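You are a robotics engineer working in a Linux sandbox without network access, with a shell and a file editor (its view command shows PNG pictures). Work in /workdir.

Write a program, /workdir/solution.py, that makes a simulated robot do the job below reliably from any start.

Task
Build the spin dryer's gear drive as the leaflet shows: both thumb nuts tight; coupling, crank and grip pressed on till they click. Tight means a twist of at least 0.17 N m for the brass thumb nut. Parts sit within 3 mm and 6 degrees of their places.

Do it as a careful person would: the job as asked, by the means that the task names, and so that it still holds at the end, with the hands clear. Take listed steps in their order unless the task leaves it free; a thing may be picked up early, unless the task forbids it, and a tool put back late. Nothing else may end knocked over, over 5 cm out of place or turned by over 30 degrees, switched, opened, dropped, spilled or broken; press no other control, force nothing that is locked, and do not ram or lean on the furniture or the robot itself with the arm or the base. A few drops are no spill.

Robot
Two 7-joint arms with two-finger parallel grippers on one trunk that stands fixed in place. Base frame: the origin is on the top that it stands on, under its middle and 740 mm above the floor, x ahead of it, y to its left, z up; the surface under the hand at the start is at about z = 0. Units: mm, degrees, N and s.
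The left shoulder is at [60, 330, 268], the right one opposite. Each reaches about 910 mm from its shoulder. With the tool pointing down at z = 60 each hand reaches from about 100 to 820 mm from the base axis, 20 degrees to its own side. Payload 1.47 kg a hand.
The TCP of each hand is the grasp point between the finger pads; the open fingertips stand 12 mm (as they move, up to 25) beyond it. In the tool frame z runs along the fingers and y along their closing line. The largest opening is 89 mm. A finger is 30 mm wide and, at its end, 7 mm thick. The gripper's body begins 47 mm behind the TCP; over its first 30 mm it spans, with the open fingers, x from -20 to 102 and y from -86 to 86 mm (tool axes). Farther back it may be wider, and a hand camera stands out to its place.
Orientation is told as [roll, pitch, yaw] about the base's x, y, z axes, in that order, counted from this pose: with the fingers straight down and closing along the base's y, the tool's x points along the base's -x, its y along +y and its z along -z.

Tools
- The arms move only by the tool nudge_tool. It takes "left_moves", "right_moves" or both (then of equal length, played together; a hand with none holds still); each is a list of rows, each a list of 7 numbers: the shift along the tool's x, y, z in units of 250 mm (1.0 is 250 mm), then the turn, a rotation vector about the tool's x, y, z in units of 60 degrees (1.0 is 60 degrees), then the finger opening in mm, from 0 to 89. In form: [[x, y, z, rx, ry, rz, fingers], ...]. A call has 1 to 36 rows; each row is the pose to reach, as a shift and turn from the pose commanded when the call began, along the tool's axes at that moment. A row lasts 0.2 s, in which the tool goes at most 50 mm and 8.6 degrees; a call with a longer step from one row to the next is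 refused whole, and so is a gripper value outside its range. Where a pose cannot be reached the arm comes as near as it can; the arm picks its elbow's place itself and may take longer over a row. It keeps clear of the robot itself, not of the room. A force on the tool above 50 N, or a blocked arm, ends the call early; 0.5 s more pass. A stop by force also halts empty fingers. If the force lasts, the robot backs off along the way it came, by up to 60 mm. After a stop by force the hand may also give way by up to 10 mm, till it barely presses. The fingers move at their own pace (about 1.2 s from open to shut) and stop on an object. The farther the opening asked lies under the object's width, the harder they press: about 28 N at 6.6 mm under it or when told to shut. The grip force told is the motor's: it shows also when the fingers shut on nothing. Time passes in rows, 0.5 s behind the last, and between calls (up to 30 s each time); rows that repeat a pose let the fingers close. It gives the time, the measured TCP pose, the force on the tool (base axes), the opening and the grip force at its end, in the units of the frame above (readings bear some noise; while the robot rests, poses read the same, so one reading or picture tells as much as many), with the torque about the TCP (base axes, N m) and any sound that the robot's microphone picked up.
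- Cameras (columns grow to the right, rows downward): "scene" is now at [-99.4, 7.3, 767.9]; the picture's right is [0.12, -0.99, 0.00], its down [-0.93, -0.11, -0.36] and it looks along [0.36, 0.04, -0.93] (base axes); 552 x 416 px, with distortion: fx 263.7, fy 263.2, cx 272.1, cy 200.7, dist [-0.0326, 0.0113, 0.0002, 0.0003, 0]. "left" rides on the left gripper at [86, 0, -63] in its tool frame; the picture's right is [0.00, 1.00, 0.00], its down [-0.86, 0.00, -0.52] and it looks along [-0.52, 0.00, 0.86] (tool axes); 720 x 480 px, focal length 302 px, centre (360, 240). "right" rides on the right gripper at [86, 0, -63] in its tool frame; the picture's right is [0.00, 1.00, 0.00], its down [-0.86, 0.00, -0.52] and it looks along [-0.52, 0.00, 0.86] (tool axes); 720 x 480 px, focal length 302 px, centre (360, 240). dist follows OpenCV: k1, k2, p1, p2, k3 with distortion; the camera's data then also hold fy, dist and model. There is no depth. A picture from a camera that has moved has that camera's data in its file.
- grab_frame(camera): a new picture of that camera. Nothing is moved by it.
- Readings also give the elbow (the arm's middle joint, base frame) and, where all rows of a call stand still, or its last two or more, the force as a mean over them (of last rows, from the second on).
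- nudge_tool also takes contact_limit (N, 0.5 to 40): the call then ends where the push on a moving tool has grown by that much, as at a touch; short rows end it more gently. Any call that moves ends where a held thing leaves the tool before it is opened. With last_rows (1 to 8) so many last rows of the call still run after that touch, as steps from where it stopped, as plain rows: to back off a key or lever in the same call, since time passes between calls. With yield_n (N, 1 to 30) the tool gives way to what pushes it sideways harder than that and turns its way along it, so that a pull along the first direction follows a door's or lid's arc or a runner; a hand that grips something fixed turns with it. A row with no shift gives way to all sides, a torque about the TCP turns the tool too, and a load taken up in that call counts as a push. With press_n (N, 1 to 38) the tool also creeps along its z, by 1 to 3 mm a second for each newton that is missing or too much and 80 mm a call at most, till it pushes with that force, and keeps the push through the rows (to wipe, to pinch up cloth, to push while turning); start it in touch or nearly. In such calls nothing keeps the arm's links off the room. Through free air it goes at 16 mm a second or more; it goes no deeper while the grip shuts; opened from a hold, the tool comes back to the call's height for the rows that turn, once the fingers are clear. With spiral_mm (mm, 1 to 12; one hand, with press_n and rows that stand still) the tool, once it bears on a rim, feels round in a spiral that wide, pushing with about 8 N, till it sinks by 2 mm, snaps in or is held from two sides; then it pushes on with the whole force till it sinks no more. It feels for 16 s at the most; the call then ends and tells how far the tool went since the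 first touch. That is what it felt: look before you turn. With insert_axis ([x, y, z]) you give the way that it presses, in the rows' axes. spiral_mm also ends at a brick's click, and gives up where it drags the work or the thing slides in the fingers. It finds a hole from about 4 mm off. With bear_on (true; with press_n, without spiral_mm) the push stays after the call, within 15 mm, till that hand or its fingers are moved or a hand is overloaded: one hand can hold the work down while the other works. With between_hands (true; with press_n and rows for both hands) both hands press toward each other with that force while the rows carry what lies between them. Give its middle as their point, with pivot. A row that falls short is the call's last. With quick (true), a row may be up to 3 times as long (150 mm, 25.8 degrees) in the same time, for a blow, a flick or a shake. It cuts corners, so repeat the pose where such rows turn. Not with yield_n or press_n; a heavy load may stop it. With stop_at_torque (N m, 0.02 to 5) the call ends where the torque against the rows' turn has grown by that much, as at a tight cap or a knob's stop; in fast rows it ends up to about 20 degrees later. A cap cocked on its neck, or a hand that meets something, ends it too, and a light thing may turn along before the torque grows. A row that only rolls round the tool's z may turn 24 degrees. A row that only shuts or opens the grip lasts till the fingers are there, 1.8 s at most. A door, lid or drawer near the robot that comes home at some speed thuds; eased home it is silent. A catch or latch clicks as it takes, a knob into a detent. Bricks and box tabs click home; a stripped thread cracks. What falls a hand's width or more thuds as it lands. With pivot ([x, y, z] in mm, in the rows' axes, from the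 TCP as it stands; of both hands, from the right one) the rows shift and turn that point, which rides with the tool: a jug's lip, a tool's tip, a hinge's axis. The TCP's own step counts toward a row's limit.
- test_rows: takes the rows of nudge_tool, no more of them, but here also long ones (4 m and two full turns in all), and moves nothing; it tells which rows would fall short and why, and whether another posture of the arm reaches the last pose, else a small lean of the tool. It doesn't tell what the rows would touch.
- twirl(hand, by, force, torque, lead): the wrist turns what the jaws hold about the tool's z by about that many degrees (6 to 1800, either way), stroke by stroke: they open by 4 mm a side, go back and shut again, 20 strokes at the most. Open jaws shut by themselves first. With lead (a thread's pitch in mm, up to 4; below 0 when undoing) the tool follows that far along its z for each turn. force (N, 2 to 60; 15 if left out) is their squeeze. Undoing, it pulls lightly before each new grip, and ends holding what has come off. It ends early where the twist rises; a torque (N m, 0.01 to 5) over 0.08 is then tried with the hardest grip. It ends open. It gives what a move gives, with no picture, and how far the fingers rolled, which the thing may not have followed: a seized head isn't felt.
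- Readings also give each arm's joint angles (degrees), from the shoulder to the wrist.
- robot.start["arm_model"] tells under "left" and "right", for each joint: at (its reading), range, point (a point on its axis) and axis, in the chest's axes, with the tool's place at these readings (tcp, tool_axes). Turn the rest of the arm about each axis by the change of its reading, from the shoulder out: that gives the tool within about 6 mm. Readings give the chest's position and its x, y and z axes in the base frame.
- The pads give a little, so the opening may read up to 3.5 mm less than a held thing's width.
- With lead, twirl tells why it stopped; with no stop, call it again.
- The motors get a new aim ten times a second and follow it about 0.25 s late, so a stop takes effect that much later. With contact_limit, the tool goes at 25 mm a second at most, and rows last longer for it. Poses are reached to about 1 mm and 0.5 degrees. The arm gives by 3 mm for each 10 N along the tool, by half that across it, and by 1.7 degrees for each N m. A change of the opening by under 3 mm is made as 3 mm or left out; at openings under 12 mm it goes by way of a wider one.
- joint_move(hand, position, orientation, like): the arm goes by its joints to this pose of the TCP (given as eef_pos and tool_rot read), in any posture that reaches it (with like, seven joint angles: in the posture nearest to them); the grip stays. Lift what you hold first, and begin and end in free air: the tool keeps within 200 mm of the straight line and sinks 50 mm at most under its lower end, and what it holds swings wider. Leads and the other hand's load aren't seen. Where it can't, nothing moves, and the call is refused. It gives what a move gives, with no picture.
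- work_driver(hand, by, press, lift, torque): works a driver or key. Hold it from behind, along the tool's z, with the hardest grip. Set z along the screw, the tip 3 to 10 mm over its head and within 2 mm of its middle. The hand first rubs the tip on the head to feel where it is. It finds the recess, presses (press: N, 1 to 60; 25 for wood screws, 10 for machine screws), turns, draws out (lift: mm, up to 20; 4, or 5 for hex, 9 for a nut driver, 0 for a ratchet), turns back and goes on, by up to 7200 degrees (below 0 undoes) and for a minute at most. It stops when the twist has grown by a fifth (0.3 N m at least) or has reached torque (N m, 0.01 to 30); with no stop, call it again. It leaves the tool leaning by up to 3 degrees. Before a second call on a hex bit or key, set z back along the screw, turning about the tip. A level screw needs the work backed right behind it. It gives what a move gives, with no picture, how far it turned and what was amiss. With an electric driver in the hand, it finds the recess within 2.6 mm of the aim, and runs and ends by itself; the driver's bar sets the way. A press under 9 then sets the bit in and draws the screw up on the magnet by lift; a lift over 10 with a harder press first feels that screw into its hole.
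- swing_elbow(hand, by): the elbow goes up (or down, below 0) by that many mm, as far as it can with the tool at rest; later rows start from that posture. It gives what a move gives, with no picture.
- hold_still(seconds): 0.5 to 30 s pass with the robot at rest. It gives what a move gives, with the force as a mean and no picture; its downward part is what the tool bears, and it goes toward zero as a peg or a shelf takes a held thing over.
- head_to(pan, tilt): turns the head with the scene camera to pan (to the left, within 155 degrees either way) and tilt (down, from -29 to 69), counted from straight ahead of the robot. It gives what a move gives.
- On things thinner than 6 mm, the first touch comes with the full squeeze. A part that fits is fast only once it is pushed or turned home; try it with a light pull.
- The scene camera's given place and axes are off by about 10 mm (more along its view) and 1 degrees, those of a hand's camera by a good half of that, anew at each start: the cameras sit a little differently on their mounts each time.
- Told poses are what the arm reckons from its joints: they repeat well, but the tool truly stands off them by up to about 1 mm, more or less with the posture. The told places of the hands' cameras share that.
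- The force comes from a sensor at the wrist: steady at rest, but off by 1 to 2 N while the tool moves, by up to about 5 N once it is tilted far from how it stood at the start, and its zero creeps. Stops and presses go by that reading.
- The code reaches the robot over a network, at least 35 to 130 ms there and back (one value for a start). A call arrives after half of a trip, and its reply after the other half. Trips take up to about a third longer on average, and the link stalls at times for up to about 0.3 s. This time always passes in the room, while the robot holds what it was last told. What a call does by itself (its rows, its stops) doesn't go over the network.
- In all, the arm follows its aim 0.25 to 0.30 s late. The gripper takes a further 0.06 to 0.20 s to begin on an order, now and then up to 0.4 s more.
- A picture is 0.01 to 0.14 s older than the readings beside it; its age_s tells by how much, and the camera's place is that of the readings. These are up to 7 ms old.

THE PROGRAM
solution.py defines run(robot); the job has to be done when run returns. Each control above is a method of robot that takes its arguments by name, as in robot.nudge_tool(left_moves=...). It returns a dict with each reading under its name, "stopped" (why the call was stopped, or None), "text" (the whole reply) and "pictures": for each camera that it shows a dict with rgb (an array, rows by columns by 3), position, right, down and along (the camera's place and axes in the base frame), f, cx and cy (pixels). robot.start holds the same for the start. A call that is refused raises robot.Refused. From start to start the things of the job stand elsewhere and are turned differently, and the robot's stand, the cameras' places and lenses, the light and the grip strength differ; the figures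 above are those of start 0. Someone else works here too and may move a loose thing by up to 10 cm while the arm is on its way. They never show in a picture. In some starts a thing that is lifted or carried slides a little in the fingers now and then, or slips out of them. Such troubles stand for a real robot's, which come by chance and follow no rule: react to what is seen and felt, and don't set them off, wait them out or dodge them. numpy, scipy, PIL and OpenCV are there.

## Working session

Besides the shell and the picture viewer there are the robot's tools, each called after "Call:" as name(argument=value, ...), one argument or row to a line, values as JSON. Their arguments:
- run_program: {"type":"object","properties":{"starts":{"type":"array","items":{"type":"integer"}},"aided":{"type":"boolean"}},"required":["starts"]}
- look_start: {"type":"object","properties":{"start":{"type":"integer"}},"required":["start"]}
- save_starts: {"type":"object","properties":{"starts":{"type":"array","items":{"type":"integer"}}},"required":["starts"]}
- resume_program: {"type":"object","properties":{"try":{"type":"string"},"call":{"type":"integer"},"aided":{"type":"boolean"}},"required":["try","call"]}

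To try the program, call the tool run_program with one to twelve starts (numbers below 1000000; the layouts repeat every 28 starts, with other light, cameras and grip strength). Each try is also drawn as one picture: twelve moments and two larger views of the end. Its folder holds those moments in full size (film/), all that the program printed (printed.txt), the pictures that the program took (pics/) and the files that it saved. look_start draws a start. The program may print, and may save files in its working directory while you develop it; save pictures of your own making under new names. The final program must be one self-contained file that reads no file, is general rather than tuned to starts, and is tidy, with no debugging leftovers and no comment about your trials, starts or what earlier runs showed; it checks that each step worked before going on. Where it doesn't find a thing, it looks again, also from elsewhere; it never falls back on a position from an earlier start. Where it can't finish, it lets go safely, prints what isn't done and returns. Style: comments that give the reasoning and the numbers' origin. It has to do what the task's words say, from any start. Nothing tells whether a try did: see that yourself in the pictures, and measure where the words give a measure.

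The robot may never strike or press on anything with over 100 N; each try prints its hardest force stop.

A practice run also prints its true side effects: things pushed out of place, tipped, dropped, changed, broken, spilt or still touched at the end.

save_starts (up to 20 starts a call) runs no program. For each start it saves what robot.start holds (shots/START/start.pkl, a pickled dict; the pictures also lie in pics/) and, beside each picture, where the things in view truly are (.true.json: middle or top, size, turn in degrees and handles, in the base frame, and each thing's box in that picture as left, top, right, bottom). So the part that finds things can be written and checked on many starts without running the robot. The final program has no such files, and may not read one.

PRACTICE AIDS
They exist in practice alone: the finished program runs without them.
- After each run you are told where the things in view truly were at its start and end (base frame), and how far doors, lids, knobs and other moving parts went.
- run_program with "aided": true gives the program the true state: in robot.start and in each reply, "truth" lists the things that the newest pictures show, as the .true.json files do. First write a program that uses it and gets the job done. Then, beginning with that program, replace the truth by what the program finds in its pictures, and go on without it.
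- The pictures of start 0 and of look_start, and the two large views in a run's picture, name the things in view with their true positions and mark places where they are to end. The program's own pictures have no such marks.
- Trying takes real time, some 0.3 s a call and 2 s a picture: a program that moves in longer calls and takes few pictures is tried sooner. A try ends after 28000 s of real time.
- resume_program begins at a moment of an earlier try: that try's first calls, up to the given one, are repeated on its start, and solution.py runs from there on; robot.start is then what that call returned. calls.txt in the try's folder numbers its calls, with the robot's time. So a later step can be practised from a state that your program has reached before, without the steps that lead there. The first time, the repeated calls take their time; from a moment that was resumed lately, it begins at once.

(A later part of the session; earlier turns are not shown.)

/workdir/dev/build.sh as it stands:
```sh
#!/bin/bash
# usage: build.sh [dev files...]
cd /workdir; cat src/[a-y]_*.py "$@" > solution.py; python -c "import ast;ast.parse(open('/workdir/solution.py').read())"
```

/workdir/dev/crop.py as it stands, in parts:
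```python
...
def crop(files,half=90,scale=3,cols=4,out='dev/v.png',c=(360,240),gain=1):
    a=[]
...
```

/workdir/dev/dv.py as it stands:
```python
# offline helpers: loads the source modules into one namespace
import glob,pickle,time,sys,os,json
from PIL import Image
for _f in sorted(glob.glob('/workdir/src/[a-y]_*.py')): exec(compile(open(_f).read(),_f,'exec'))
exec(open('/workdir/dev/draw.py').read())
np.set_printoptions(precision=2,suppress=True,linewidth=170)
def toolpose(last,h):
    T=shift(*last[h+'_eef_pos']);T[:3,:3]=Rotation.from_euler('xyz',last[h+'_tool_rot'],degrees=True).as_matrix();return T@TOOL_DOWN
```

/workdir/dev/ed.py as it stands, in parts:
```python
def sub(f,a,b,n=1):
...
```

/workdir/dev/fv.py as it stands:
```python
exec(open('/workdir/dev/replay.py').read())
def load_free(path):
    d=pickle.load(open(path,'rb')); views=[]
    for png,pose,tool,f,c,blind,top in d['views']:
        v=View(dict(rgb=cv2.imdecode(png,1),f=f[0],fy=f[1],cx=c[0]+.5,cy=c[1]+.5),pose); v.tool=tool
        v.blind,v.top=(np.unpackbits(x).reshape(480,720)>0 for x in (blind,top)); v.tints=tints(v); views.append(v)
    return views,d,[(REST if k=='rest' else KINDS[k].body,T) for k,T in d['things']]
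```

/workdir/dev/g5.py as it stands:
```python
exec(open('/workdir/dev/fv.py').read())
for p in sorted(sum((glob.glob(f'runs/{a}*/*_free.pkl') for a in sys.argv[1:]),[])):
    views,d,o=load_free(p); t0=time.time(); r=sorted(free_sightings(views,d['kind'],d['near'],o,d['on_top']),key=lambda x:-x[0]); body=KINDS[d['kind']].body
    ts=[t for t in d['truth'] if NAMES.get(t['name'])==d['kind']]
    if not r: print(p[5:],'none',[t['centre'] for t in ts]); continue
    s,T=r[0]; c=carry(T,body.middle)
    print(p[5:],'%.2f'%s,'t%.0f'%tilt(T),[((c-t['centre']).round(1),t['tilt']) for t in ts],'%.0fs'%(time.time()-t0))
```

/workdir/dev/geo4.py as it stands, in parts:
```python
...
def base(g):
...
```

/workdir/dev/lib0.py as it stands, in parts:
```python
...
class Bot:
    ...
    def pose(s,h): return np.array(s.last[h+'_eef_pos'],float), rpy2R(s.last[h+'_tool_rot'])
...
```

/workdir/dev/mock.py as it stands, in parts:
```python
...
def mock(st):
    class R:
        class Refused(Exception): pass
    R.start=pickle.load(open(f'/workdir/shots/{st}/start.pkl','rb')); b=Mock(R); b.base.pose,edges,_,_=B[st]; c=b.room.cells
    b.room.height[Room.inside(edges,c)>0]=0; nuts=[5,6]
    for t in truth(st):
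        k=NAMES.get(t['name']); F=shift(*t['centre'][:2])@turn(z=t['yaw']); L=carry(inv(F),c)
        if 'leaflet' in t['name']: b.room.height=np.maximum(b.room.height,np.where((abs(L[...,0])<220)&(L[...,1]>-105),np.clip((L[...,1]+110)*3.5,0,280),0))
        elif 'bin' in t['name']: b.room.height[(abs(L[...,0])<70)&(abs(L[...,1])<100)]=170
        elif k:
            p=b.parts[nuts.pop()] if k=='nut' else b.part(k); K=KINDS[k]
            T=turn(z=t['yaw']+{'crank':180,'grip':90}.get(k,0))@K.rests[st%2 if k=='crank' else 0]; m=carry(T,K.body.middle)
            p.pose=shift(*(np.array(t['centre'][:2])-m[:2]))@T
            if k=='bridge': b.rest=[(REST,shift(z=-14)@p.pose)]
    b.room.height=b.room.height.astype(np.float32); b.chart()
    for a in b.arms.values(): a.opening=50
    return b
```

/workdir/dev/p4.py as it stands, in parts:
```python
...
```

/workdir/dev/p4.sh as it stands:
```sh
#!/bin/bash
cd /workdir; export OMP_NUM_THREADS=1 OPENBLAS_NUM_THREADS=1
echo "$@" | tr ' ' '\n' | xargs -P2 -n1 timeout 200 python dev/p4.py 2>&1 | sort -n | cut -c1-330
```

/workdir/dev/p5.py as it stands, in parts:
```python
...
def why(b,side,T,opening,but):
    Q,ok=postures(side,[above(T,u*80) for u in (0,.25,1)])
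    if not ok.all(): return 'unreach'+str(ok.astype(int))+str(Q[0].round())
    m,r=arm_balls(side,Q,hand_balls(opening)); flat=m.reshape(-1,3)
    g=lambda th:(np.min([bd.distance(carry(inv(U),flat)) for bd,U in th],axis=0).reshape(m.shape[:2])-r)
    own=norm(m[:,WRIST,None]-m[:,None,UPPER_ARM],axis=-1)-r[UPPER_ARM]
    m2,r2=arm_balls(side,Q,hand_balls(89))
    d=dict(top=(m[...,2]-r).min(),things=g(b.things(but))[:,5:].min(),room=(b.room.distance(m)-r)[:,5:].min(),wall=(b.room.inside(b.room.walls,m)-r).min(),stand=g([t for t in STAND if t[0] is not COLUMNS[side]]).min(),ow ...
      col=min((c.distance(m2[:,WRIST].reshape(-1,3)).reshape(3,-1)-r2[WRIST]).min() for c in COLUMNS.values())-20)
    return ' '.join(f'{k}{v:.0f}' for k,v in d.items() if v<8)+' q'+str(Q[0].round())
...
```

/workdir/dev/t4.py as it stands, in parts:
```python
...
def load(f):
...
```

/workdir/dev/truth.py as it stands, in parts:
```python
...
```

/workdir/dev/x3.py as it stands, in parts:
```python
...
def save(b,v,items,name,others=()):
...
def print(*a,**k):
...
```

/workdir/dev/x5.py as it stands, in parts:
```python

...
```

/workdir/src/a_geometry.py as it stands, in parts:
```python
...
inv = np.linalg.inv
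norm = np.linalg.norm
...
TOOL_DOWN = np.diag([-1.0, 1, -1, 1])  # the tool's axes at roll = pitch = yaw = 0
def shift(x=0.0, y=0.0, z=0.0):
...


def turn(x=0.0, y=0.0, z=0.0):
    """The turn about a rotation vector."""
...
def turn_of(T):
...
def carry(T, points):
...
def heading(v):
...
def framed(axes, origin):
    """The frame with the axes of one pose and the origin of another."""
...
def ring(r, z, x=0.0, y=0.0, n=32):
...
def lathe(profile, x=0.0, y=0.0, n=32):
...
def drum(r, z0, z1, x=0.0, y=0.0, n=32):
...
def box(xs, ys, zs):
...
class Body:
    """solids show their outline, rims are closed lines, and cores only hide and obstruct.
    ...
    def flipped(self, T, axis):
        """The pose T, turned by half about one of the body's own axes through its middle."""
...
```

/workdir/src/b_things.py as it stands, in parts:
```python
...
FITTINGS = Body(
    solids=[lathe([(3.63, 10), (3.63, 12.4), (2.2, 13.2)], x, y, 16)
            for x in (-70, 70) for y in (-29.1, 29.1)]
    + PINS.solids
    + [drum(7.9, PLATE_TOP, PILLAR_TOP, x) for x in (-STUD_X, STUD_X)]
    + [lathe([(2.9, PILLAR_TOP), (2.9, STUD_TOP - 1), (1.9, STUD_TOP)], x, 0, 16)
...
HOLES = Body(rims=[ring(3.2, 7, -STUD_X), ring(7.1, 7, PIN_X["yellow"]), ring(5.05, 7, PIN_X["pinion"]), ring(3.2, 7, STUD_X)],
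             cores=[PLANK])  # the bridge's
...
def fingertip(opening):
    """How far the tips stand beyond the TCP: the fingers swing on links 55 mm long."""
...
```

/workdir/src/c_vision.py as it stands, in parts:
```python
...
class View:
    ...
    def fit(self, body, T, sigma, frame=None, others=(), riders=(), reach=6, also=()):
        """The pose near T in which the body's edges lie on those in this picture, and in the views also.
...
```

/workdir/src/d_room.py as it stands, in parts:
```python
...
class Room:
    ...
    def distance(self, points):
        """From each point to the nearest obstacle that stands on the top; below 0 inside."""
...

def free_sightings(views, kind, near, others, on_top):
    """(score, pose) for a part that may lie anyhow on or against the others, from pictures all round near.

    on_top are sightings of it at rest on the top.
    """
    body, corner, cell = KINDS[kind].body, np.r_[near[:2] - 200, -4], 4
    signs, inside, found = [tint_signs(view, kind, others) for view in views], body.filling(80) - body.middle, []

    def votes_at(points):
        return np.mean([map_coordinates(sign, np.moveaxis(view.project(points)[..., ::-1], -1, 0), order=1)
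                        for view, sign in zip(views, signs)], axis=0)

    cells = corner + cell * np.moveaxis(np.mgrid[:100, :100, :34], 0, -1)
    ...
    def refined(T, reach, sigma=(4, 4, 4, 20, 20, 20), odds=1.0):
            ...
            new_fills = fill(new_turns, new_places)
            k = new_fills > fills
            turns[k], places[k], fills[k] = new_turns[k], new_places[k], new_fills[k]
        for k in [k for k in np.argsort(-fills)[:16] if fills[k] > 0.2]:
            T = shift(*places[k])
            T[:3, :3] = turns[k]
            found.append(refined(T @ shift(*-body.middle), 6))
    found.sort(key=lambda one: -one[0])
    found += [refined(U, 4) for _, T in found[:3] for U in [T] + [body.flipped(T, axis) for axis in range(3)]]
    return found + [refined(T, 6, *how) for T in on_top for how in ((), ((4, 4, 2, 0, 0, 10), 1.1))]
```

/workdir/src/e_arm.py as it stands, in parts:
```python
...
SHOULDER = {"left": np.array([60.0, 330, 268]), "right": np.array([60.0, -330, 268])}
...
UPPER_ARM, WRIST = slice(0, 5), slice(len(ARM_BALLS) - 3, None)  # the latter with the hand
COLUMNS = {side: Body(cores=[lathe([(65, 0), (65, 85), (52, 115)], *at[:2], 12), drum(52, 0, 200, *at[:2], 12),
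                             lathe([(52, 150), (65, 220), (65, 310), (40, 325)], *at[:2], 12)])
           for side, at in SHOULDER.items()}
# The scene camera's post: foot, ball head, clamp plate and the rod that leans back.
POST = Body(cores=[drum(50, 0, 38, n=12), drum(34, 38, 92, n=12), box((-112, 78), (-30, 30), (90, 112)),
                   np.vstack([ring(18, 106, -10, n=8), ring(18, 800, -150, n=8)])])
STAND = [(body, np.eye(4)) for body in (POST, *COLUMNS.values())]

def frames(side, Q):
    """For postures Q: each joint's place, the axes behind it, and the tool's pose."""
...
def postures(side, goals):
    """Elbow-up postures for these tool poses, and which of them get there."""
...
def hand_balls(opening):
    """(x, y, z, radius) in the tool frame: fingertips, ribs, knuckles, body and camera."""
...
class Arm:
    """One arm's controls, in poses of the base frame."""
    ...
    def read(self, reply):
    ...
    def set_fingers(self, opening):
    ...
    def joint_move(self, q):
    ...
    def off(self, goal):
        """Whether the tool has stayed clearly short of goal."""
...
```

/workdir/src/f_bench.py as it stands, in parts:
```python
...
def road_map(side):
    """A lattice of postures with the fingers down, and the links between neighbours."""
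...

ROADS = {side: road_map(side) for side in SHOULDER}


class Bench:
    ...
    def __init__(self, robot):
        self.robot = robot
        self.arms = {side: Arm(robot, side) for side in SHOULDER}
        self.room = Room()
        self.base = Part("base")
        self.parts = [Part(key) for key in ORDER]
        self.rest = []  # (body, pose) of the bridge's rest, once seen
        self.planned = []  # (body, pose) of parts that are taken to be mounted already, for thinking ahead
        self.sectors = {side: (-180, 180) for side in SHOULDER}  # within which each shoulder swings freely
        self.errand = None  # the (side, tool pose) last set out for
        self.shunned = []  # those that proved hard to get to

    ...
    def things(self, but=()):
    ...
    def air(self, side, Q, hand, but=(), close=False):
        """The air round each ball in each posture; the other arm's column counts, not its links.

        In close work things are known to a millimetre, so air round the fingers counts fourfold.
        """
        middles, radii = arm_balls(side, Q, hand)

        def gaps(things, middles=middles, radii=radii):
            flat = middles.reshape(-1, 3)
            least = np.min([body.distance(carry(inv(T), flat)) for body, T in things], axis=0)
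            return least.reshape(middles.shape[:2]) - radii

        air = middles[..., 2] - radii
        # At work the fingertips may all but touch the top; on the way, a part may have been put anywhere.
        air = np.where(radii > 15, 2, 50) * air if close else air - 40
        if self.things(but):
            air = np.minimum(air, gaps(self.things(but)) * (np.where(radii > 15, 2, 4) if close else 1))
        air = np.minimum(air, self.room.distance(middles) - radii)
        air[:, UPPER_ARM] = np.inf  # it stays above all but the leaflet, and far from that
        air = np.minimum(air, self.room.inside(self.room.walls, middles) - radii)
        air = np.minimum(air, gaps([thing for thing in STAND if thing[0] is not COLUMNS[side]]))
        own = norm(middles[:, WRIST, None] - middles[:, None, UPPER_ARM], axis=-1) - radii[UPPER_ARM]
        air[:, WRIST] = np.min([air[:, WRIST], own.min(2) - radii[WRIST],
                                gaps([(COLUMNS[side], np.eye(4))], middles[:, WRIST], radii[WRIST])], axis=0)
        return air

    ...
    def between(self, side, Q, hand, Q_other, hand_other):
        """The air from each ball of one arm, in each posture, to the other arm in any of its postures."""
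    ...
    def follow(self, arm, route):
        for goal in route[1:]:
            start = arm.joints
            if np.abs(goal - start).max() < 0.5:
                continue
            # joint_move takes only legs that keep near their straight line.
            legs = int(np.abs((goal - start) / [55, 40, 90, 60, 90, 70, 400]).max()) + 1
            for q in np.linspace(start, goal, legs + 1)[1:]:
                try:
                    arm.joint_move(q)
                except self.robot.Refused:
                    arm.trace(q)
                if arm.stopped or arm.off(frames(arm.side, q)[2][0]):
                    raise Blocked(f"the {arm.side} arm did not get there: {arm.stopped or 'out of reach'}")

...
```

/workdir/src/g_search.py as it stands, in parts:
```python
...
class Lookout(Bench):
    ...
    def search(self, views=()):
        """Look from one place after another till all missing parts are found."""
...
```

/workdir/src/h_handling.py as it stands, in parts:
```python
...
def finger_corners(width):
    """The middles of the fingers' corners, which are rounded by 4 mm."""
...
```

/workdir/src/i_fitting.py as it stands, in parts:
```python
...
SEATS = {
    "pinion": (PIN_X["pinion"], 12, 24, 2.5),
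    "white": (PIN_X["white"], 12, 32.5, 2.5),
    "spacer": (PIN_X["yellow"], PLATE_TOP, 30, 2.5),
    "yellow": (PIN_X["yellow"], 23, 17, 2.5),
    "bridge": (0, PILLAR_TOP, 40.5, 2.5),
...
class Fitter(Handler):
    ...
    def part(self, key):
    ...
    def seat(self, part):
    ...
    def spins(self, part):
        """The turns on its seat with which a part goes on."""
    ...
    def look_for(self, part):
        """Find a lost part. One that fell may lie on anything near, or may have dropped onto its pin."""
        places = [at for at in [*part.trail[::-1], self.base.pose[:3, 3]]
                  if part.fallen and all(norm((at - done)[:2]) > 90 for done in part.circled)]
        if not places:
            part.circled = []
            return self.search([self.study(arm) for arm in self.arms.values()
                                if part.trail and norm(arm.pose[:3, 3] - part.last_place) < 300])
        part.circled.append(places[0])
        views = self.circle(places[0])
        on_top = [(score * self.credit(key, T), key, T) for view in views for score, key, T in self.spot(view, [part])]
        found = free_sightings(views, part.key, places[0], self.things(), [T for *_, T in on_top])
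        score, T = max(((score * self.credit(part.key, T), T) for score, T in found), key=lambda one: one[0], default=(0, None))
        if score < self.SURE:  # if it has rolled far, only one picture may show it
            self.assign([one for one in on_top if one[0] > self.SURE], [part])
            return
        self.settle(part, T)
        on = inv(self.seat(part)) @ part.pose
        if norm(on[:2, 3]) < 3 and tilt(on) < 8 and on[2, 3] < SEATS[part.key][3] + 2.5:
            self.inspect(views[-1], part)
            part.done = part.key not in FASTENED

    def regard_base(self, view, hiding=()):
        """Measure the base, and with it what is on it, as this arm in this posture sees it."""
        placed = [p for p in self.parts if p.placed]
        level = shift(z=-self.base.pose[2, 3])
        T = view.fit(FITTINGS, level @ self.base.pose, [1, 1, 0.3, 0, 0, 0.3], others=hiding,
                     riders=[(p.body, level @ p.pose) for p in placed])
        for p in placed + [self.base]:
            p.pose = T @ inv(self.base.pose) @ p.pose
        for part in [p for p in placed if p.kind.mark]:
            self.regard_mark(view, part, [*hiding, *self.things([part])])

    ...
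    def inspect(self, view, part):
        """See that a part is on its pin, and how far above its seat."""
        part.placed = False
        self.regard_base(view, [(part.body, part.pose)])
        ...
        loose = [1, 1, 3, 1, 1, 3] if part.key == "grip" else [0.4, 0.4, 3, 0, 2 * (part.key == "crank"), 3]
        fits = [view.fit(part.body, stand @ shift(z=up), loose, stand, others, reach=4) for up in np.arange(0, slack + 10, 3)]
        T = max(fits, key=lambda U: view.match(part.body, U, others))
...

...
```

```bash
cd /workdir && python - <<'E'
exec(open('dev/ed.py').read())
sub('src/f_bench.py','''                if arm.stopped or arm.off(frames(arm.side, q)[2][0]):
''','''                aim = frames(arm.side, q)[2][0]
                if "force" in (arm.stopped or ""):
                    ahead = (aim - arm.pose)[:3, 3]
                    self.bumps.append((BUMP, shift(*carry(arm.pose, (0, 0, -70)) + 150 * ahead / (norm(ahead) + 1))))
                if arm.stopped or arm.off(aim):
''')
sub('src/f_bench.py','''ROADS = {side: road_map(side) for side in SHOULDER}
''','''ROADS = {side: road_map(side) for side in SHOULDER}
BUMP = Body(cores=[drum(80, -80, 80, n=12)])  # stands for whatever unseen thing a hand has met
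''')
sub('src/f_bench.py','''        self.planned = []  #''','''        self.bumps = []  # (body, pose) of what was met on the way
        self.planned = []  #''')
sub('src/f_bench.py',"gaps([thing for thing in STAND if thing[0] is not COLUMNS[side]]))","gaps([thing for thing in STAND if thing[0] is not COLUMNS[side]] + self.bumps * (not close)))")
between('src/i_fitting.py','''        placed = [p for p in self.parts if p.placed]
''','''        for p in placed + [self.base]:''','''        placed, level = [p for p in self.parts if p.placed], shift(z=-self.base.pose[2, 3])
        fixed = [p for p in placed if p.done and p.key not in ("crank", "grip")]
        # The bridge's bevelled rim shows about a pixel off, so only its holes count.
        riders = [(HOLES, level @ self.seat(p)) if p.key == "bridge" else (p.body, level @ framed(p.pose, self.seat(p)))
                  for p in fixed]
        T = view.fit(FITTINGS, level @ self.base.pose, [1, 1, 0.3, 0, 0, 0.3], riders=riders,
                     others=[*hiding, *[(p.body, p.pose) for p in placed if p not in fixed]])
''')
E
sed -n '/def regard_base/,/def regard_mark/p' src/i_fitting.py; cat dev/ed.py; dev/p4.sh 20; python - <<'E'
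from PIL import Image
import glob
a=Image.open('/workdir/runs/031_start20/pics/011_right.png').crop((400,130,620,330)).resize((660,600),Image.LANCZOS)
a.save('/workdir/dev/v.png')
E
```

```text
    def regard_base(self, view, hiding=()):
        """Measure the base, and with it what is on it, as this arm in this posture sees it."""
        placed, level = [p for p in self.parts if p.placed], shift(z=-self.base.pose[2, 3])
        fixed = [p for p in placed if p.done and p.key not in ("crank", "grip")]
        # The bridge's bevelled rim shows about a pixel off, so only its holes count.
        riders = [(HOLES, level @ self.seat(p)) if p.key == "bridge" else (p.body, level @ framed(p.pose, self.seat(p)))
                  for p in fixed]
        T = view.fit(FITTINGS, level @ self.base.pose, [1, 1, 0.3, 0, 0, 0.3], riders=riders,
                     others=[*hiding, *[(p.body, p.pose) for p in placed if p not in fixed]])
        for p in placed + [self.base]:
            p.pose = T @ inv(self.base.pose) @ p.pose
        for part in [p for p in placed if p.kind.mark]:
            self.regard_mark(view, part, [*hiding, *self.things([part])])

    def regard_mark(self, view, part, others):
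def sub(f,a,b,n=1):
    f='/workdir/'+f; s=open(f).read(); assert s.count(a)>=1,(f,a); open(f,'w').write(s.replace(a,b,n))
def between(f,a,b,new):
    f='/workdir/'+f; s=open(f).read(); i=s.index(a); j=s.index(b,i) if b else len(s); open(f,'w').write(s[:i]+new+s[j:])
                                  ~~~^^^^^^^^^
                       out=out,
                       quantiles=q,
                       weights=wgt)
                    func=_quantile_ureduce_func,
                    method=method)
                    overwrite_input=overwrite_input,
              ~~~~~~~~~~~~~^^^^^^^^^^^^^^^^^^^^^^^^^^^^^^^^^^^^^^^^^^^^^^^^^^^^^^^^^^^^^^^^^^^^
        a, q, axis, out, overwrite_input, method, keepdims, weights)
    ...<2 lines>...
    ...<5 lines>...
    b=mock(st); OUT.clear(); t0=time.time()
    edge[2] = np.percentile([(top[strips == k] @ [x, y]).max() for k in np.unique(strips)], 80)
    r = func(a, **kwargs)
    result = _quantile(arr,
    return _quantile_unchecked(
    return _ureduce(a,
    self.room.outline(self.first_balls)
    slices_having_nans = np.isnan(arr[-1, ...])
    ~~~~~~~~~~~~~~~~~^^^^^^^^^^^^^^^^^^
  File "/workdir/dev/p4.py", line 3, in <module>
  File "/workdir/src/d_room.py", line 80, in outline
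  File "/workdir/src/g_search.py", line 46, in chart
  File "<string>", line 40, in mock
  normals = out / norm(out, axis=1, keepdims=True)
/workdir/src/d_room.py:75: RuntimeWarning: invalid value encountered in divide
IndexError: index -1 is out of bounds for axis 0 with size 0
Traceback (most recent call last):
```

View /workdir/dev/v.png

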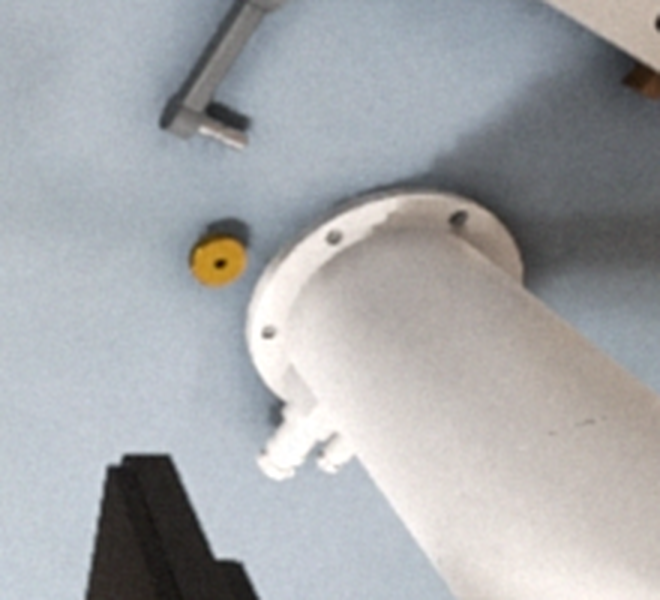

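```bash
cd /workdir && sed -i 's/b.room.height\[Room.inside(edges,c)>0\]=0;/b.room.height[Room.inside(edges,c)>0]=0; b.room.votes[b.room.height==0]=1;/' dev/mock.py && sed -i 's/b.chart()$/b.chart(); b.surveyed=True/' dev/mock.py && sed -i 's/| sort -n | cut/| sort -n | tail -30 | cut/' dev/p4.sh && dev/p4.sh 20 & cd /workdir; sleep 1; cat > dev/p10.py <<'E'
exec(open('/workdir/dev/p5.py').read().split("if __name__")[0])
b=mock(20); p=[p for p in b.parts if p.key=='nut' and p.pose[1,3]<-200][0]; top=p.pose[:3,3]+[0,0,13]
tips=box((-12, 12), (-3.5, 3.5), [fingertip(0) - 4])
for side in ('left','right'):
    res=[]
    for a, lean, roll in itertools.product(range(0, 360, 20), (0, 20, 35,50,60), (0, 90, 180, 270)):
        T = turn(z=a) @ turn(y=lean) @ turn(z=roll) @ TOOL_DOWN; corners = carry(T, tips)
        T=shift(*top + [0, 0, 8] - corners[corners[:, 2] < corners[:, 2].min() + 1].mean(0)) @ T
        res.append((why(b,side,T,0,[p]),a,lean,roll))
    rr=[r for r in res if 'unreach' not in r[0]]; print(side,len(res),len(rr))
    sc=lambda r:-min([8]+[int(x) for x in re.findall(r'[a-z](-?\d+)',r[0])])
    for r in sorted(rr,key=sc)[:7]: print('   ',*r)
E
sed -i 's/m2,r2=arm_balls(side,Q,hand_balls(89))/m2,r2=m,r/; s/values())-20)/values())-24)/' dev/p5.py; OMP_NUM_THREADS=1 python dev/p10.py; wait; grep -h "REFUSED" runs/02[5-9]*/log.txt runs/03*/log.txt | sed 's/.*REFUSED//' | cut -c1-260 | sort | uniq -c | sort -rn | head -5
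```

```text
left 360 262
    stand-7 col-8 q[ 88.  26.   1. 124. 157.  21. -76.] 80 50 90
    col-8 q[  88.   28.   -4.  118. -115.    1.   29.] 100 35 270
    col-10 q[  69.   41.    1.  105.   72.   65. -142.] 20 60 0
    things4 col-10 q[ 79.  28.   1. 128. 126.  43. -68.] 60 60 90
    col-11 q[  73.   32.    1.  120.   95.   52. -147.] 40 60 0
    col-11 q[ 83.  26.   1. 125. 118.  30. -57.] 60 50 90
    col-11 q[ 92.  26.  -1. 122. -86.  16.  22.] 120 35 270
right 360 81
    col-8 q[ 84.   3.   0. 160.   3.  67.  91.] 80 50 90
    col-8 q[ 84.   3.   0. 160.   3.  67. -89.] 80 50 270
    col-8 q[ 96. -17.   0. 172.  -2.  60.  88.] 100 35 90
    col-8 q[ 96. -17.   0. 172.  -2.  60. -92.] 100 35 270
    col-9 q[ 85. -17.  -0. 172.   3.  60.  92.] 80 35 90
    col-9 q[ 85. -17.  -0. 172.   3.  60. -88.] 80 35 270
    things4 col-10 q[ 69.  14.   0. 153.   8.  73.  92.] 60 60 90
                        ^^^^^^^^^^^^^^^^^^^^^^^^^^^^^^^^^^^^^^^^^^^^^^^^^^^^^^^^^^^^^^^^^
                        if part.trail and norm(arm.pose[:3, 3] - part.last_place) < 300])
           ~~~~~~~~~~~^^^^^^^^^^^^^^^^^^^^^^^^^^^^^^^^^^^^^^^^^^^^^^^
           ~~~~~~~~~~~~~^^^^^^
         ~~~~~~~~~^^^
    return self.look_for(part)
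    return self.search([self.study(arm) for arm in self.arms.values()
    try: b.advance(p)
  File "/workdir/dev/p4.py", line 12, in <module>
  File "/workdir/src/i_fitting.py", line 131, in look_for
  File "/workdir/src/i_fitting.py", line 342, in advance
  File "<string>", line 25, in search
SystemError
Traceback (most recent call last):
```

```bash
cd /workdir && cat dev/x4.py; cut -c1-250 runs/029_start10/printed.txt | head -40; grep -m3 "test_" runs/029_start10/log.txt | cut -c1-400
```

```text
import pickle
def run(robot):
    arm=Arm(robot,'right'); out=[]
    C=shift(*SHOULDER['right'][:2])@turn(z=10)
    arm.joint_move(postures('right',C@shift(330,0,150)@TOOL_DOWN@turn(z=180))[0][0])
    for op in (0,89):
      arm.set_fingers(op)
      for lean in (38,50,65,85):
        for roll in (0,30,60,90,135,160):
          for z in ((45,100) if lean<55 else (120,)):
            R=turn(y=lean)@TOOL_DOWN@turn(z=180+roll)
            P=[C@shift(r,0,z)@R for r in [260]+list(range(170,68,-3))]
            rows=[np.r_[D[:3,3]/250,turn_of(D)/60,op].round(6).tolist() for D in [inv(arm.pose)@T for T in P]]
            t=robot.test_rows(right_moves=rows)['text']; out.append((op,lean,roll,z,P,t))
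    pickle.dump(out,open('body.pkl','wb'))grep: runs/029_start10/log.txt: No such file or directory
```

```bash
cd /workdir && python - <<'E'
import pickle
o=pickle.load(open('runs/029_start10/body.pkl','rb')); print(o[0][-1][:900])
E
cat > dev/x4.py <<'E'

import pickle
def run(robot):
    arm=Arm(robot,'right'); out=[]
    C=shift(*SHOULDER['right'][:2])@turn(z=10)
    arm.joint_move(postures('right',C@shift(330,0,150)@TOOL_DOWN@turn(z=180))[0][0])
    for op in (0,36):
      arm.set_fingers(op)
      for bearing in (10,80):
       for lean,az in ((15,0),(25,0),(35,0),(50,0),(45,40),(55,60)):
        for roll in (0,90):
          for z in (6,17):
            R=turn(z=-az)@turn(y=lean)@TOOL_DOWN@turn(z=180+roll); R=shift(z=z-carry(R,finger_corners(op))[:,2].min())@R
            P=[shift(*SHOULDER['right'][:2])@turn(z=bearing)@shift(r,0,0)@R for r in [260]+list(range(150,60,-3))]
            rows=[np.r_[D[:3,3]/250,turn_of(D)/60,op].round(6).tolist() for D in [inv(arm.pose)@T for T in P]]
            t=robot.test_rows(right_moves=rows)['text']; out.append((op,bearing,lean,az,roll,z,P,t))
    pickle.dump(out,open('body.pkl','wb'))
E
dev/build.sh dev/x4.py
```

```text
right hand would fall short: row 23, 24, 25, 26, 27, 28, 29, 30, 31, 32, 33, 34, 35 (row 23: the arm would meet the robot's body; short by 5.0 mm and 0.0 degrees; no clear posture reaches the last pose from here)
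```

Call:
run_program(
  starts=[10],
  aided=true,
)

```text
start 10: the program ran to its end; ended at 13 s after 99 calls; force stops 0; side effects: none; picture: runs/032_start10/film.png
truly, at the start (base frame, mm): red pinion middle [210.0, 269.0, 28.0], turned -87.0 degrees; white double gear middle [345.0, 128.0, 16.0], turned -82.0 degrees; black spacer middle [218.0, -164.0, 7.0], turned -145.0 degrees; yellow crank gear middle [202.0, 201.0, 31.0], turned 18.0 degrees; silver bridge plate middle [252.0, -290.0, 18.0], turned -96.0 degrees; brass thumb nut middle [391.0, -108.0, 7.0], turned 70.0 degrees; brass thumb nut middle [138.0, 116.0, 7.0], turned 87.0 degrees; green coupling middle [164.0, -370.0, 8.0], turned 168.0 degrees; grey crank middle [59.0, -114.0, 11.0], turned -26.0 degrees; black crank grip middle [152.0, 60.0, 11.0], turned -115.0 degrees; gear drive leaflet middle [545.0, -105.0, 133.0], turned -104.0 degrees; bridge rest middle [252.0, -292.0, 7.0], turned -96.0 degrees
truly, at the end (base frame, mm): red pinion middle [210.0, 269.0, 28.0], turned -87.0 degrees; white double gear middle [345.0, 128.0, 16.0], turned -82.0 degrees; black spacer middle [218.0, -164.0, 7.0], turned -145.0 degrees; yellow crank gear middle [202.0, 201.0, 31.0], turned 18.0 degrees; silver bridge plate middle [252.0, -290.0, 18.0], turned -96.0 degrees; brass thumb nut middle [391.0, -108.0, 7.0], turned 70.0 degrees; brass thumb nut middle [138.0, 116.0, 7.0], turned 87.0 degrees; green coupling middle [164.0, -370.0, 8.0], turned 168.0 degrees; grey crank middle [59.0, -114.0, 11.0], turned -26.0 degrees; black crank grip middle [152.0, 60.0, 11.0], turned -115.0 degrees; bridge rest middle [252.0, -292.0, 7.0], turned -96.0 degrees; gear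 drive leaflet middle [545.0, -105.0, 133.0], turned -104.0 degrees; yellow spares bin middle [431.0, -597.0, 35.0], turned -97.0 degrees; yellow spares bin middle [210.0, -586.0, 35.0], turned -103.0 degrees
```

```bash
cd /workdir && cat > dev/g11.py <<'E'
exec(open('/workdir/dev/dv.py').read())
o=pickle.load(open('runs/032_start10/body.pkl','rb')); rows={}
for op,bearing,lean,az,roll,z,P,t in o:
    m=re.search(r'\(row (\d+): ([^;]*); short by ([\d.]+)',t)
    if not m: rows.setdefault((op,lean,az,roll),[]).append('ok'); continue
    T=P[int(m[1])-1]; r=norm(T[:2,3]-SHOULDER['right'][:2]); H=hand_balls(op); c=carry(T,H[:,:3]); rad=norm(c[:,:2]-SHOULDER['right'][:2],axis=1)-H[:,3]
    g=COLUMNS['right'].distance(c)-H[:,3]; f=H[:,3]<10
    rows.setdefault((op,lean,az,roll),[]).append('r%.0f %s%s f%.0f b%.0f'%(r,m[2][-4:] if 'body' not in m[2] else '',m[3],g[f].min(),g[~f].min()))
for k,v in rows.items(): print(k,' | '.join(v))
E
python dev/g11.py
```

```text
(0, 15, 0, 0) r108 3.0 f24 b31 | r102 3.0 f18 b25 | r108 6.0 f24 b31 | r96 der)4.0 f12 b20
(0, 15, 0, 90) r120 5.0 f41 b18 | r120 4.0 f41 b22 | r111 3.0 f32 b10 | r105 5.0 f26 b8
(0, 25, 0, 0) r96 3.0 f9 b25 | r99 6.0 f12 b28 | r81 4.0 f-6 b10 | r84 6.0 f-3 b13
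(0, 25, 0, 90) r111 4.0 f31 b23 | r108 4.0 f28 b23 | r96 5.0 f16 b10 | r93 5.0 f13 b9
(0, 35, 0, 0) r96 5.0 f7 b29 | r105 3.0 f16 b38 | r81 5.0 f-8 b14 | r90 4.0 f1 b23
(0, 35, 0, 90) r102 3.0 f19 b24 | r99 5.0 f16 b21 | r87 5.0 f4 b9 | r84 5.0 f1 b6
(0, 50, 0, 0) r99 4.0 f8 b38 | r108 5.0 f17 b47 | r84 4.0 f-7 b23 | r93 5.0 f2 b32
(0, 50, 0, 90) r90 5.0 f4 b20 | r102 4.0 f16 b32 | r78 3.0 f-8 b8 | r87 4.0 f1 b17
(0, 45, 40, 0) r96 5.0 f10 b21 | r105 3.0 f19 b30 | r81 3.0 f-6 b7 | r84 5.0 f-4 b10
(0, 45, 40, 90) r93 5.0 f5 b17 | r99 5.0 f11 b23 | r81 4.0 f-7 b7 | r84 5.0 f-4 b10
(0, 55, 60, 0) r96 3.0 f16 b16 | r99 5.0 f19 b19 | r90 4.0 f9 b8 | r90 4.0 f9 b8
(0, 55, 60, 90) r93 4.0 f7 b17 | r99 5.0 f13 b21 | r84 3.0 f-4 b10 | r81 6.0 f-7 b7
(36, 15, 0, 0) r108 3.0 f25 b36 | r102 3.0 f19 b30 | r108 6.0 f25 b36 | r96 der)4.0 f14 b24
(36, 15, 0, 90) r135 4.0 f39 b27 | r123 4.0 f27 b15 | r117 4.0 f21 b9 | r114 4.0 f18 b6
(36, 25, 0, 0) r93 der)5.0 f8 b26 | r99 4.0 f14 b32 | r81 5.0 f-4 b14 | r90 4.0 f5 b23
(36, 25, 0, 90) r117 4.0 f21 b16 | r117 4.0 f21 b16 | r102 4.0 f6 b1 | r102 5.0 f6 b1
(36, 35, 0, 0) r93 6.0 f6 b31 | r102 5.0 f15 b40 | r81 6.0 f-6 b19 | r90 5.0 f3 b28
(36, 35, 0, 90) r117 4.0 f19 b24 | r117 4.0 f19 b24 | r102 3.0 f4 b9 | r102 3.0 f4 b10
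(36, 50, 0, 0) r96 5.0 f7 b40 | r108 3.0 f19 b51 | r84 6.0 f-5 b28 | r96 4.0 f7 b40
(36, 50, 0, 90) r114 5.0 f16 b33 | r114 5.0 f16 b33 | r102 3.0 f4 b21 | r102 3.0 f4 b22
(36, 45, 40, 0) r108 6.0 f9 b28 | r117 5.0 f18 b36 | r96 3.0 f-2 b15 | r102 4.0 f4 b20
(36, 45, 40, 90) r114 6.0 f17 b29 | r114 6.0 f17 b30 | r96 5.0 f-3 b11 | r96 6.0 f-3 b13
(36, 55, 60, 0) r111 4.0 f14 b19 | r117 3.0 f20 b25 | r96 5.0 f-2 b5 | r102 3.0 f4 b10
(36, 55, 60, 90) r105 5.0 f15 b24 | r105 5.0 f15 b24 | r90 5.0 f0 b10 | r90 5.0 f0 b12
```

```bash
cd /workdir && cat > dev/x4.py <<'E'

import pickle
def run(robot):
    out=[]
    arms={s:Arm(robot,s) for s in SHOULDER}
    for a in arms.values(): a.set_fingers(0)
    for side,col,bearings in (('right','right',range(-140,161,20)),('left','left',(-90,-45,0,60)),('left','right',(30,60,90))):
      arm=arms[side]; arm.read(robot.hold_still(seconds=0.5))
      if col!=side: arms['right'].joint_move(np.array([-25,-10,0,110,0,80,0.]))
      for bearing in bearings:
          for z in (6,17,40,70,110):
            R=turn(y=55)@TOOL_DOWN@turn(z=270 if col==side else 180); R=shift(z=z-carry(R,finger_corners(0))[:,2].min())@R
            P=[shift(*SHOULDER[col][:2])@turn(z=bearing)@shift(r,0,0)@R for r in [200]+list(range(130,60,-3))]
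            rows=[np.r_[D[:3,3]/250,turn_of(D)/60,0].round(6).tolist() for D in [inv(arm.pose)@T for T in P]]
            t=robot.test_rows(**{side+'_moves':rows})['text']; out.append((side,col,bearing,z,P,t))
    pickle.dump(out,open('body.pkl','wb'))
E
dev/build.sh dev/x4.py; cat > dev/g11.py <<'E'
exec(open('/workdir/dev/dv.py').read())
o=pickle.load(open('runs/033_start10/body.pkl','rb')); rows={}
for side,col,bearing,z,P,t in o:
    m=re.search(r'\(row (\d+): ([^;]*); short by ([\d.]+)',t); k=side[0]+col[0]+str(bearing)
    if not m: rows.setdefault(k,[]).append('ok'); continue
    T=P[int(m[1])-1]; H=hand_balls(0); c=carry(T,H[:,:3]); rad=norm(c[:,:2]-SHOULDER[col][:2],axis=1)-H[:,3]
    rows.setdefault(k,[]).append('%.0f%s'%(rad.min()+float(m[3]),'' if 'body' in m[2] else m[2][-9:]) if int(m[1])>1 else '-')
for k,v in rows.items(): print(k,' | '.join(v))
E
```

```text
(no output)
```

Call:
run_program(
  starts=[10],
  aided=true,
)

```text
start 10: the program ran to its end; ended at 19 s after 121 calls; force stops 0; side effects: none; picture: runs/033_start10/film.png
truly, at the start (base frame, mm): red pinion middle [210.0, 269.0, 28.0], turned -87.0 degrees; white double gear middle [345.0, 128.0, 16.0], turned -82.0 degrees; black spacer middle [218.0, -164.0, 7.0], turned -145.0 degrees; yellow crank gear middle [202.0, 201.0, 31.0], turned 18.0 degrees; silver bridge plate middle [252.0, -290.0, 18.0], turned -96.0 degrees; brass thumb nut middle [391.0, -108.0, 7.0], turned 70.0 degrees; brass thumb nut middle [138.0, 116.0, 7.0], turned 87.0 degrees; green coupling middle [164.0, -370.0, 8.0], turned 168.0 degrees; grey crank middle [59.0, -114.0, 11.0], turned -26.0 degrees; black crank grip middle [152.0, 60.0, 11.0], turned -115.0 degrees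; gear drive leaflet middle [545.0, -105.0, 133.0], turned -104.0 degrees; bridge rest middle [252.0, -292.0, 7.0], turned -96.0 degrees
truly, at the end (base frame, mm): red pinion middle [210.0, 269.0, 28.0], turned -87.0 degrees; white double gear middle [345.0, 128.0, 16.0], turned -82.0 degrees; black spacer middle [218.0, -164.0, 7.0], turned -145.0 degrees; yellow crank gear middle [202.0, 201.0, 31.0], turned 18.0 degrees; silver bridge plate middle [252.0, -290.0, 18.0], turned -96.0 degrees; brass thumb nut middle [391.0, -108.0, 7.0], turned 70.0 degrees; brass thumb nut middle [138.0, 116.0, 7.0], turned 87.0 degrees; grey crank middle [59.0, -114.0, 11.0], turned -26.0 degrees; black crank grip middle [152.0, 60.0, 11.0], turned -115.0 degrees; yellow spares bin middle [431.0, -597.0, 35.0], turned -97.0 degrees; gear drive leaflet middle [545.0, -105.0, 133.0], turned -104.0 degrees; yellow spares bin middle [210.0, -586.0, 35.0], turned -103.0 degrees; bridge rest middle [252.0, -292.0, 7.0], turned -96.0 degrees
```

```bash
cd /workdir && python dev/g11.py
```

```text
rr-140 - | - | - | - | -
rr-120 - | - | - | - | -
rr-100 - | - | - | - | -
rr-80 - | - | - | - | -
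rr-60 - | - | - | - | -
rr-40 - | - | - | - | -
rr-20 - | - | - | - | -
rr0 - | - | - | - | -
rr20 - | - | - | - | -
rr40 - | - | - | - | -
rr60 - | - | - | - | -
rr80 - | - | - | - | -
rr100 - | - | - | - | -
rr120 69 | 78 | 83 | - | -
rr140 - | - | - | 90 | 73
rr160 - | - | - | - | -
ll-90 - | - | 68 | 68 | 66
ll-45 66 | 77 | 80 | 80 | 68
ll0 72 | 83 | 84 | 85 | 73
ll60 62 | 73 | 76 | 76 | 70
lr30 - | - | - | - | -
lr60 92shoulder) | 89shoulder) | 83shoulder) | - | -
lr90 - | - | - | 67 | 66
```

```bash
cd /workdir && python - <<'E'
exec(open('dev/ed.py').read())
between('src/e_arm.py','COLUMNS = {side','# The scene camera','''COLUMNS = {side: Body(cores=[np.vstack([drum(46, 0, 85, x + dx, y, 16) for dx in (-40, 17)] + [ring(48, 115, x, y, 16)]),
                             drum(51, 100, 200, x, y, 12), lathe([(51, 150), (65, 220), (65, 310), (40, 325)], x, y, 12)])
           for side, (x, y, _) in SHOULDER.items()}
# Their flanges, and the plugs at their backs.
FEET = [Body(cores=[drum(65, 0, 10, x, y, 16), box((x - 110, x), (y - 28, y + 28), (15, 60))]) for x, y, _ in SHOULDER.values()]
''')
sub('src/e_arm.py',"(POST, *COLUMNS.values())","(POST, *COLUMNS.values(), *FEET)")
E
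dev/p4.sh 20 13 17 10 14 9
```

```text
the right arm finds no free way
9 |pi r19/25 r17 M12 |wh r14 M13 |sp r13 M8 |ye r18 M15 |br r15 M14 |nu r12 M11 s168 |nu l18/25 r16 M9 s168 |co r18 M14 |cr r20/62 r13 M16 |gr r15/69 r19 M21 40s
10 |pi r26 M16 |wh r26 M18 |sp l14 M9 |ye r26 M21 |br l26 M21 |nu r18 M14 s168 |nu l18 M16 s168 |co r7/35 l21 M24 |cr l11/69 r24 M25 |gr r26/111 r22/69 r26 M26 49s
13 |pi r15 M13 |wh r15 M15 |sp l19 M15 |ye l26 M26 |br r14 M16 |nu r22/25 r15 M13 s168 |nu r13/25 r13 M8 s168 |co l24 M26 |cr r26/55 r15 M19 |gr DRAGr[35.  0.] r17/125 l20/55 r15 M25 46s
14 |pi l16 M14 |wh r16 M11 |sp r26/25 l15 M15 |ye r19 M13 |br r17 M12 |nu r14 M11 s168 |nu r22/25 r12 M5 s168 |co l15/25 l16 M12 |cr r26/55 r14 M15 |gr r26/55 r21 M20 43s
17 l1/12 <co |pi r15 M11 |wh r24/25 r17 M12 |sp l12 M15 |ye r17 M14 |br r14 M12 |nu r11 M10 s168 |nu r12 M8 s168 |co r18/25 r15 M13 |cr r26/69 r21 M15 |gr r22/55 r16 M20 45s
20 |pi r19 M16 |wh r24 M18 |sp r17 M10 |ye r18/25 r26 M22 |br l24 M20 |nu r18 M15 s168 |nu l1/25 l20 M15 s168 |co r19 M23 |cr l23/90 l26/55 r17 M25 |gr l8/20 r18 M26 47s
```

```bash
cd /workdir && python - <<'E'
exec(open('dev/ed.py').read())
sub('src/d_room.py',"def free_sightings(views, kind, near, others, on_top):","def free_sightings(views, kind, near, others, likely):")
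sub('src/d_room.py',"    on_top are sightings of it at rest on the top.\n","    The poses likely are tried in any case.\n")
between('src/d_room.py',"    found += [refined(U, 4) for _, T in found[:3]",None,'''    for _, T in found[:3]:
        level = framed(turn(z=heading(T[:, 0])), T @ shift(*body.middle)) @ shift(*-body.middle)
        found += [refined(U, 6) for U in (level, body.flipped(level, 0))]
        found += [refined(U, 4) for U in [T] + [body.flipped(T, axis) for axis in range(3)]]
    return found + [refined(T, 6, *how) for T in likely for how in ((), ((4, 4, 2, 0, 0, 10), 1.1))]
''')
sub('src/i_fitting.py','''        found = free_sightings(views, part.key, places[0], self.things(), [T for *_, T in on_top])
''','''        on_pin = [self.seat(part) @ shift(z=up) @ turn(z=self.spins(part)[0]) for up in (0, SEATS[part.key][3] - 2)]
        found = free_sightings(views, part.key, places[0], self.things(), [T for *_, T in on_top] + on_pin)
''')
sub('src/i_fitting.py',"others, reach=4) for up in np.arange(0, slack + 10, 3)]","others, reach=reach)\n                for up in np.arange(0, slack + 10, 3) for reach in (4, 10)]")
E
export OMP_NUM_THREADS=1; python dev/g5.py 031_start18 031_start16 031_start13| cut -c1-200 > /tmp/a & python dev/g5.py 031_start19 | cut -c1-200; wait; cat /tmp/a; sed -n 385,400p runs/031_start17/log.txt | grep -v "^#" | cut -c1-150;  sed -n 480,492p runs/031_start17/log.txt | cut -c1-170
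```

```text
031_start19/263_nut_free.pkl 0.63 t1 [(array([-0.6,  1.2,  0.7]), 0)] 3s
031_start19/288_nut_free.pkl 0.29 t4 [(array([  93.3, -152.2,    1.5]), 0), (array([ 1.3, -2.2, -3.5]), 0)] 3s
031_start19/320_nut_free.pkl 0.61 t1 [(array([  92.1, -150.2,    4.2]), 0), (array([ 0.1, -0.2, -0.8]), 0)] 3s
031_start19/338_nut_free.pkl 0.40 t70 [(array([ 50. , -65.5, -51.9]), 0)] 3s
031_start19/358_nut_free.pkl 0.48 t3 [(array([  91.7, -149.4,    4. ]), 0), (array([-0.3,  0.6, -1. ]), 0)] 3s
031_start19/366_nut_free.pkl 0.65 t1 [(array([  92.3, -149.8,    4.1]), 0), (array([ 0.3,  0.2, -0.9]), 0)] 3s
031_start19/391_nut_free.pkl 0.31 t70 [(array([ 41.4, -37.8, -33.6]), 0), (array([-50.6, 112.2, -38.6]), 0)] 3s
031_start19/408_nut_free.pkl 0.53 t176 [(array([  92.2, -149.7,    9.1]), 0), (array([0.2, 0.3, 4.1]), 0)] 3s
031_start19/419_nut_free.pkl 0.51 t2 [(array([  91. , -149.7,    5.2]), 0), (array([-1. ,  0.3,  0.2]), 0)] 3s
031_start19/450_nut_free.pkl 0.25 t1 [(array([  91.5, -149.8,    4.9]), 0), (array([-0.5,  0.2, -0.1]), 0)] 3s
031_start19/460_nut_free.pkl 0.37 t92 [(array([  97.3, -148.6,    7.4]), 0), (array([5.3, 1.4, 2.4]), 0)] 3s
031_start19/469_nut_free.pkl 0.62 t2 [(array([  92. , -148.9,    5.5]), 0), (array([-0. ,  1.1,  0.5]), 0)] 3s
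031_start19/492_nut_free.pkl 0.35 t1 [(array([  91.3, -149.8,    4.6]), 0), (array([-0.7,  0.2, -0.4]), 0)] 3s
031_start19/500_nut_free.pkl 0.53 t4 [(array([  91.5, -148.7,    4.9]), 0), (array([-0.5,  1.3, -0.1]), 0)] 3s
031_start19/512_nut_free.pkl 0.30 t0 [(array([  88.6, -146.1,    2. ]), 0), (array([-3.4,  3.9, -3. ]), 0)] 3s
031_start13/405_grip_free.pkl 0.87 t90 [(array([-0.3,  0.3, -0. ]), 90)] 2s
031_start13/438_grip_free.pkl 0.90 t90 [(array([ 0.3,  0.5, -0. ]), 89)] 2s
031_start13/475_grip_free.pkl 0.92 t90 [(array([ 0.2,  0.4, -0. ]), 90)] 2s
031_start16/058_pinion_free.pkl 0.62 t83 [(array([-0.5, -0.3, -0.3]), 83)] 2s
031_start16/091_pinion_free.pkl 0.69 t0 [(array([-0.4,  0.4,  0. ]), 0)] 4s
031_start16/159_spacer_free.pkl 0.72 t3 [(array([ 0.1, -1. , -0.2]), 0)] 2s
031_start16/402_crank_free.pkl 0.73 t0 [(array([-0.9, -1.2, -0.2]), 0)] 3s
031_start18/176_nut_free.pkl 0.29 t119 [(array([156.1,  34.6,  50.3]), 0), (array([ 5.1, -0.4, -6.7]), 0)] 3s
031_start18/208_nut_free.pkl 0.60 t0 [(array([140.4, 117.2,  -0.5]), 0), (array([ 0.4,  0.2, -0.5]), 0)] 3s
031_start18/238_nut_free.pkl 0.66 t1 [(array([151.4,  35.4,  56. ]), 0), (array([ 0.4,  0.4, -1. ]), 0)] 3s
031_start18/272_nut_free.pkl 0.76 t0 [(array([133.2, 115.4,  -0.5]), 0), (array([ 0.2,  0.4, -0.5]), 0)] 3s
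031_start18/562_grip_free.pkl 0.67 t90 [(array([ 0.6,  0.1, -0. ]), 90)] 2s
CIRCLE [ 182. -369.    6.]
!! there is no room to look from several sides
CIRCLE [ 298. -309.   -0.]
  FREE coupling 0.71 [ 212.5 -254.1    0. ] y-8.0 t0.0 on base [-49.3 -89.3   0.3] y86.0 t0.0 TRUTH d[ 0.5 -0.1  0. ] y-128.0 t0 z[0.0, 16.0] 3s
TAKE coupling left [-0.5 -0.5 31.6] lean 25 rate 15.0 cpu 70
#353 grab_ camera=right 
  seen crank [ 313.6 -718.4   12. ] y91.3 t90.0 d [-0.5  0.1] m0.50 TRUTH d[-0.8 -0.9 -0.5] y-88.0 t90 z[-4.0, 26.0]
#354 nudge r3[0.6 0 -0.3 0.3 0 0.4 23.9] contact_limit=8 | t800 271.9 -658 30.2 / 0 -35 1.3 F 0.1 1.3 -0.6 Tz -0.16 w 24.1 0.1   
#355 nudge r1[0 0 0 0 0 0 0] | t802 272 -658 30.2 / 0 -35 1.3 F 0.1 1.3 -0.7 Tz -0.16 w 7.9 27.7   
#356 grab_ camera=right 
#357 nudge r8[-23 0 -72.9 0 0 0 0] | t804 248.6 -658.5 102.5 / 0 -35 1.3 F 0.5 1.5 -1.3 Tz -0.18 w 7.9 28.1   
  held [-23.6 -61.9  38.8] m0.59 TRUTH d[ 24.2  -1.1 -72.5] y-88.0 t90 z[68.0, 98.0]
SETDOWN crank right
!! the right arm finds no free way
SETDOWN crank right
#358 joint_move hand=right [85.07846761266072, -730.7467166300293, 112.28121927191063] [-0.3747730506270086, 54.990327153384676, 158.65078050414354] REFUSED it found no w
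#359 nudge r18[22.1 -15 -14.1 2.1 -2.5 -28.8 0] | t811 223.3 -674.2 101.8 / -21.8 -31.9 35.8 F 0.8 1.5 -0.7 Tz -0.19 w 7.9 28.0   
#360 nudge r18[26.5 -1.7 -16.5 3.7 -0.9 -29.2 0] | t815 194.8 -688.5 102.3 / -37.9 -17.7 64.1 F 0.8 1.5 -0.3 Tz -0.21 w 7.9 27.8   
```

```bash
cd /workdir && dev/build.sh dev/x_common.py dev/x3.py dev/x5.py && cd /tmp && python -c "exec(open('/workdir/solution.py').read())"
```

```text
(no output)
```

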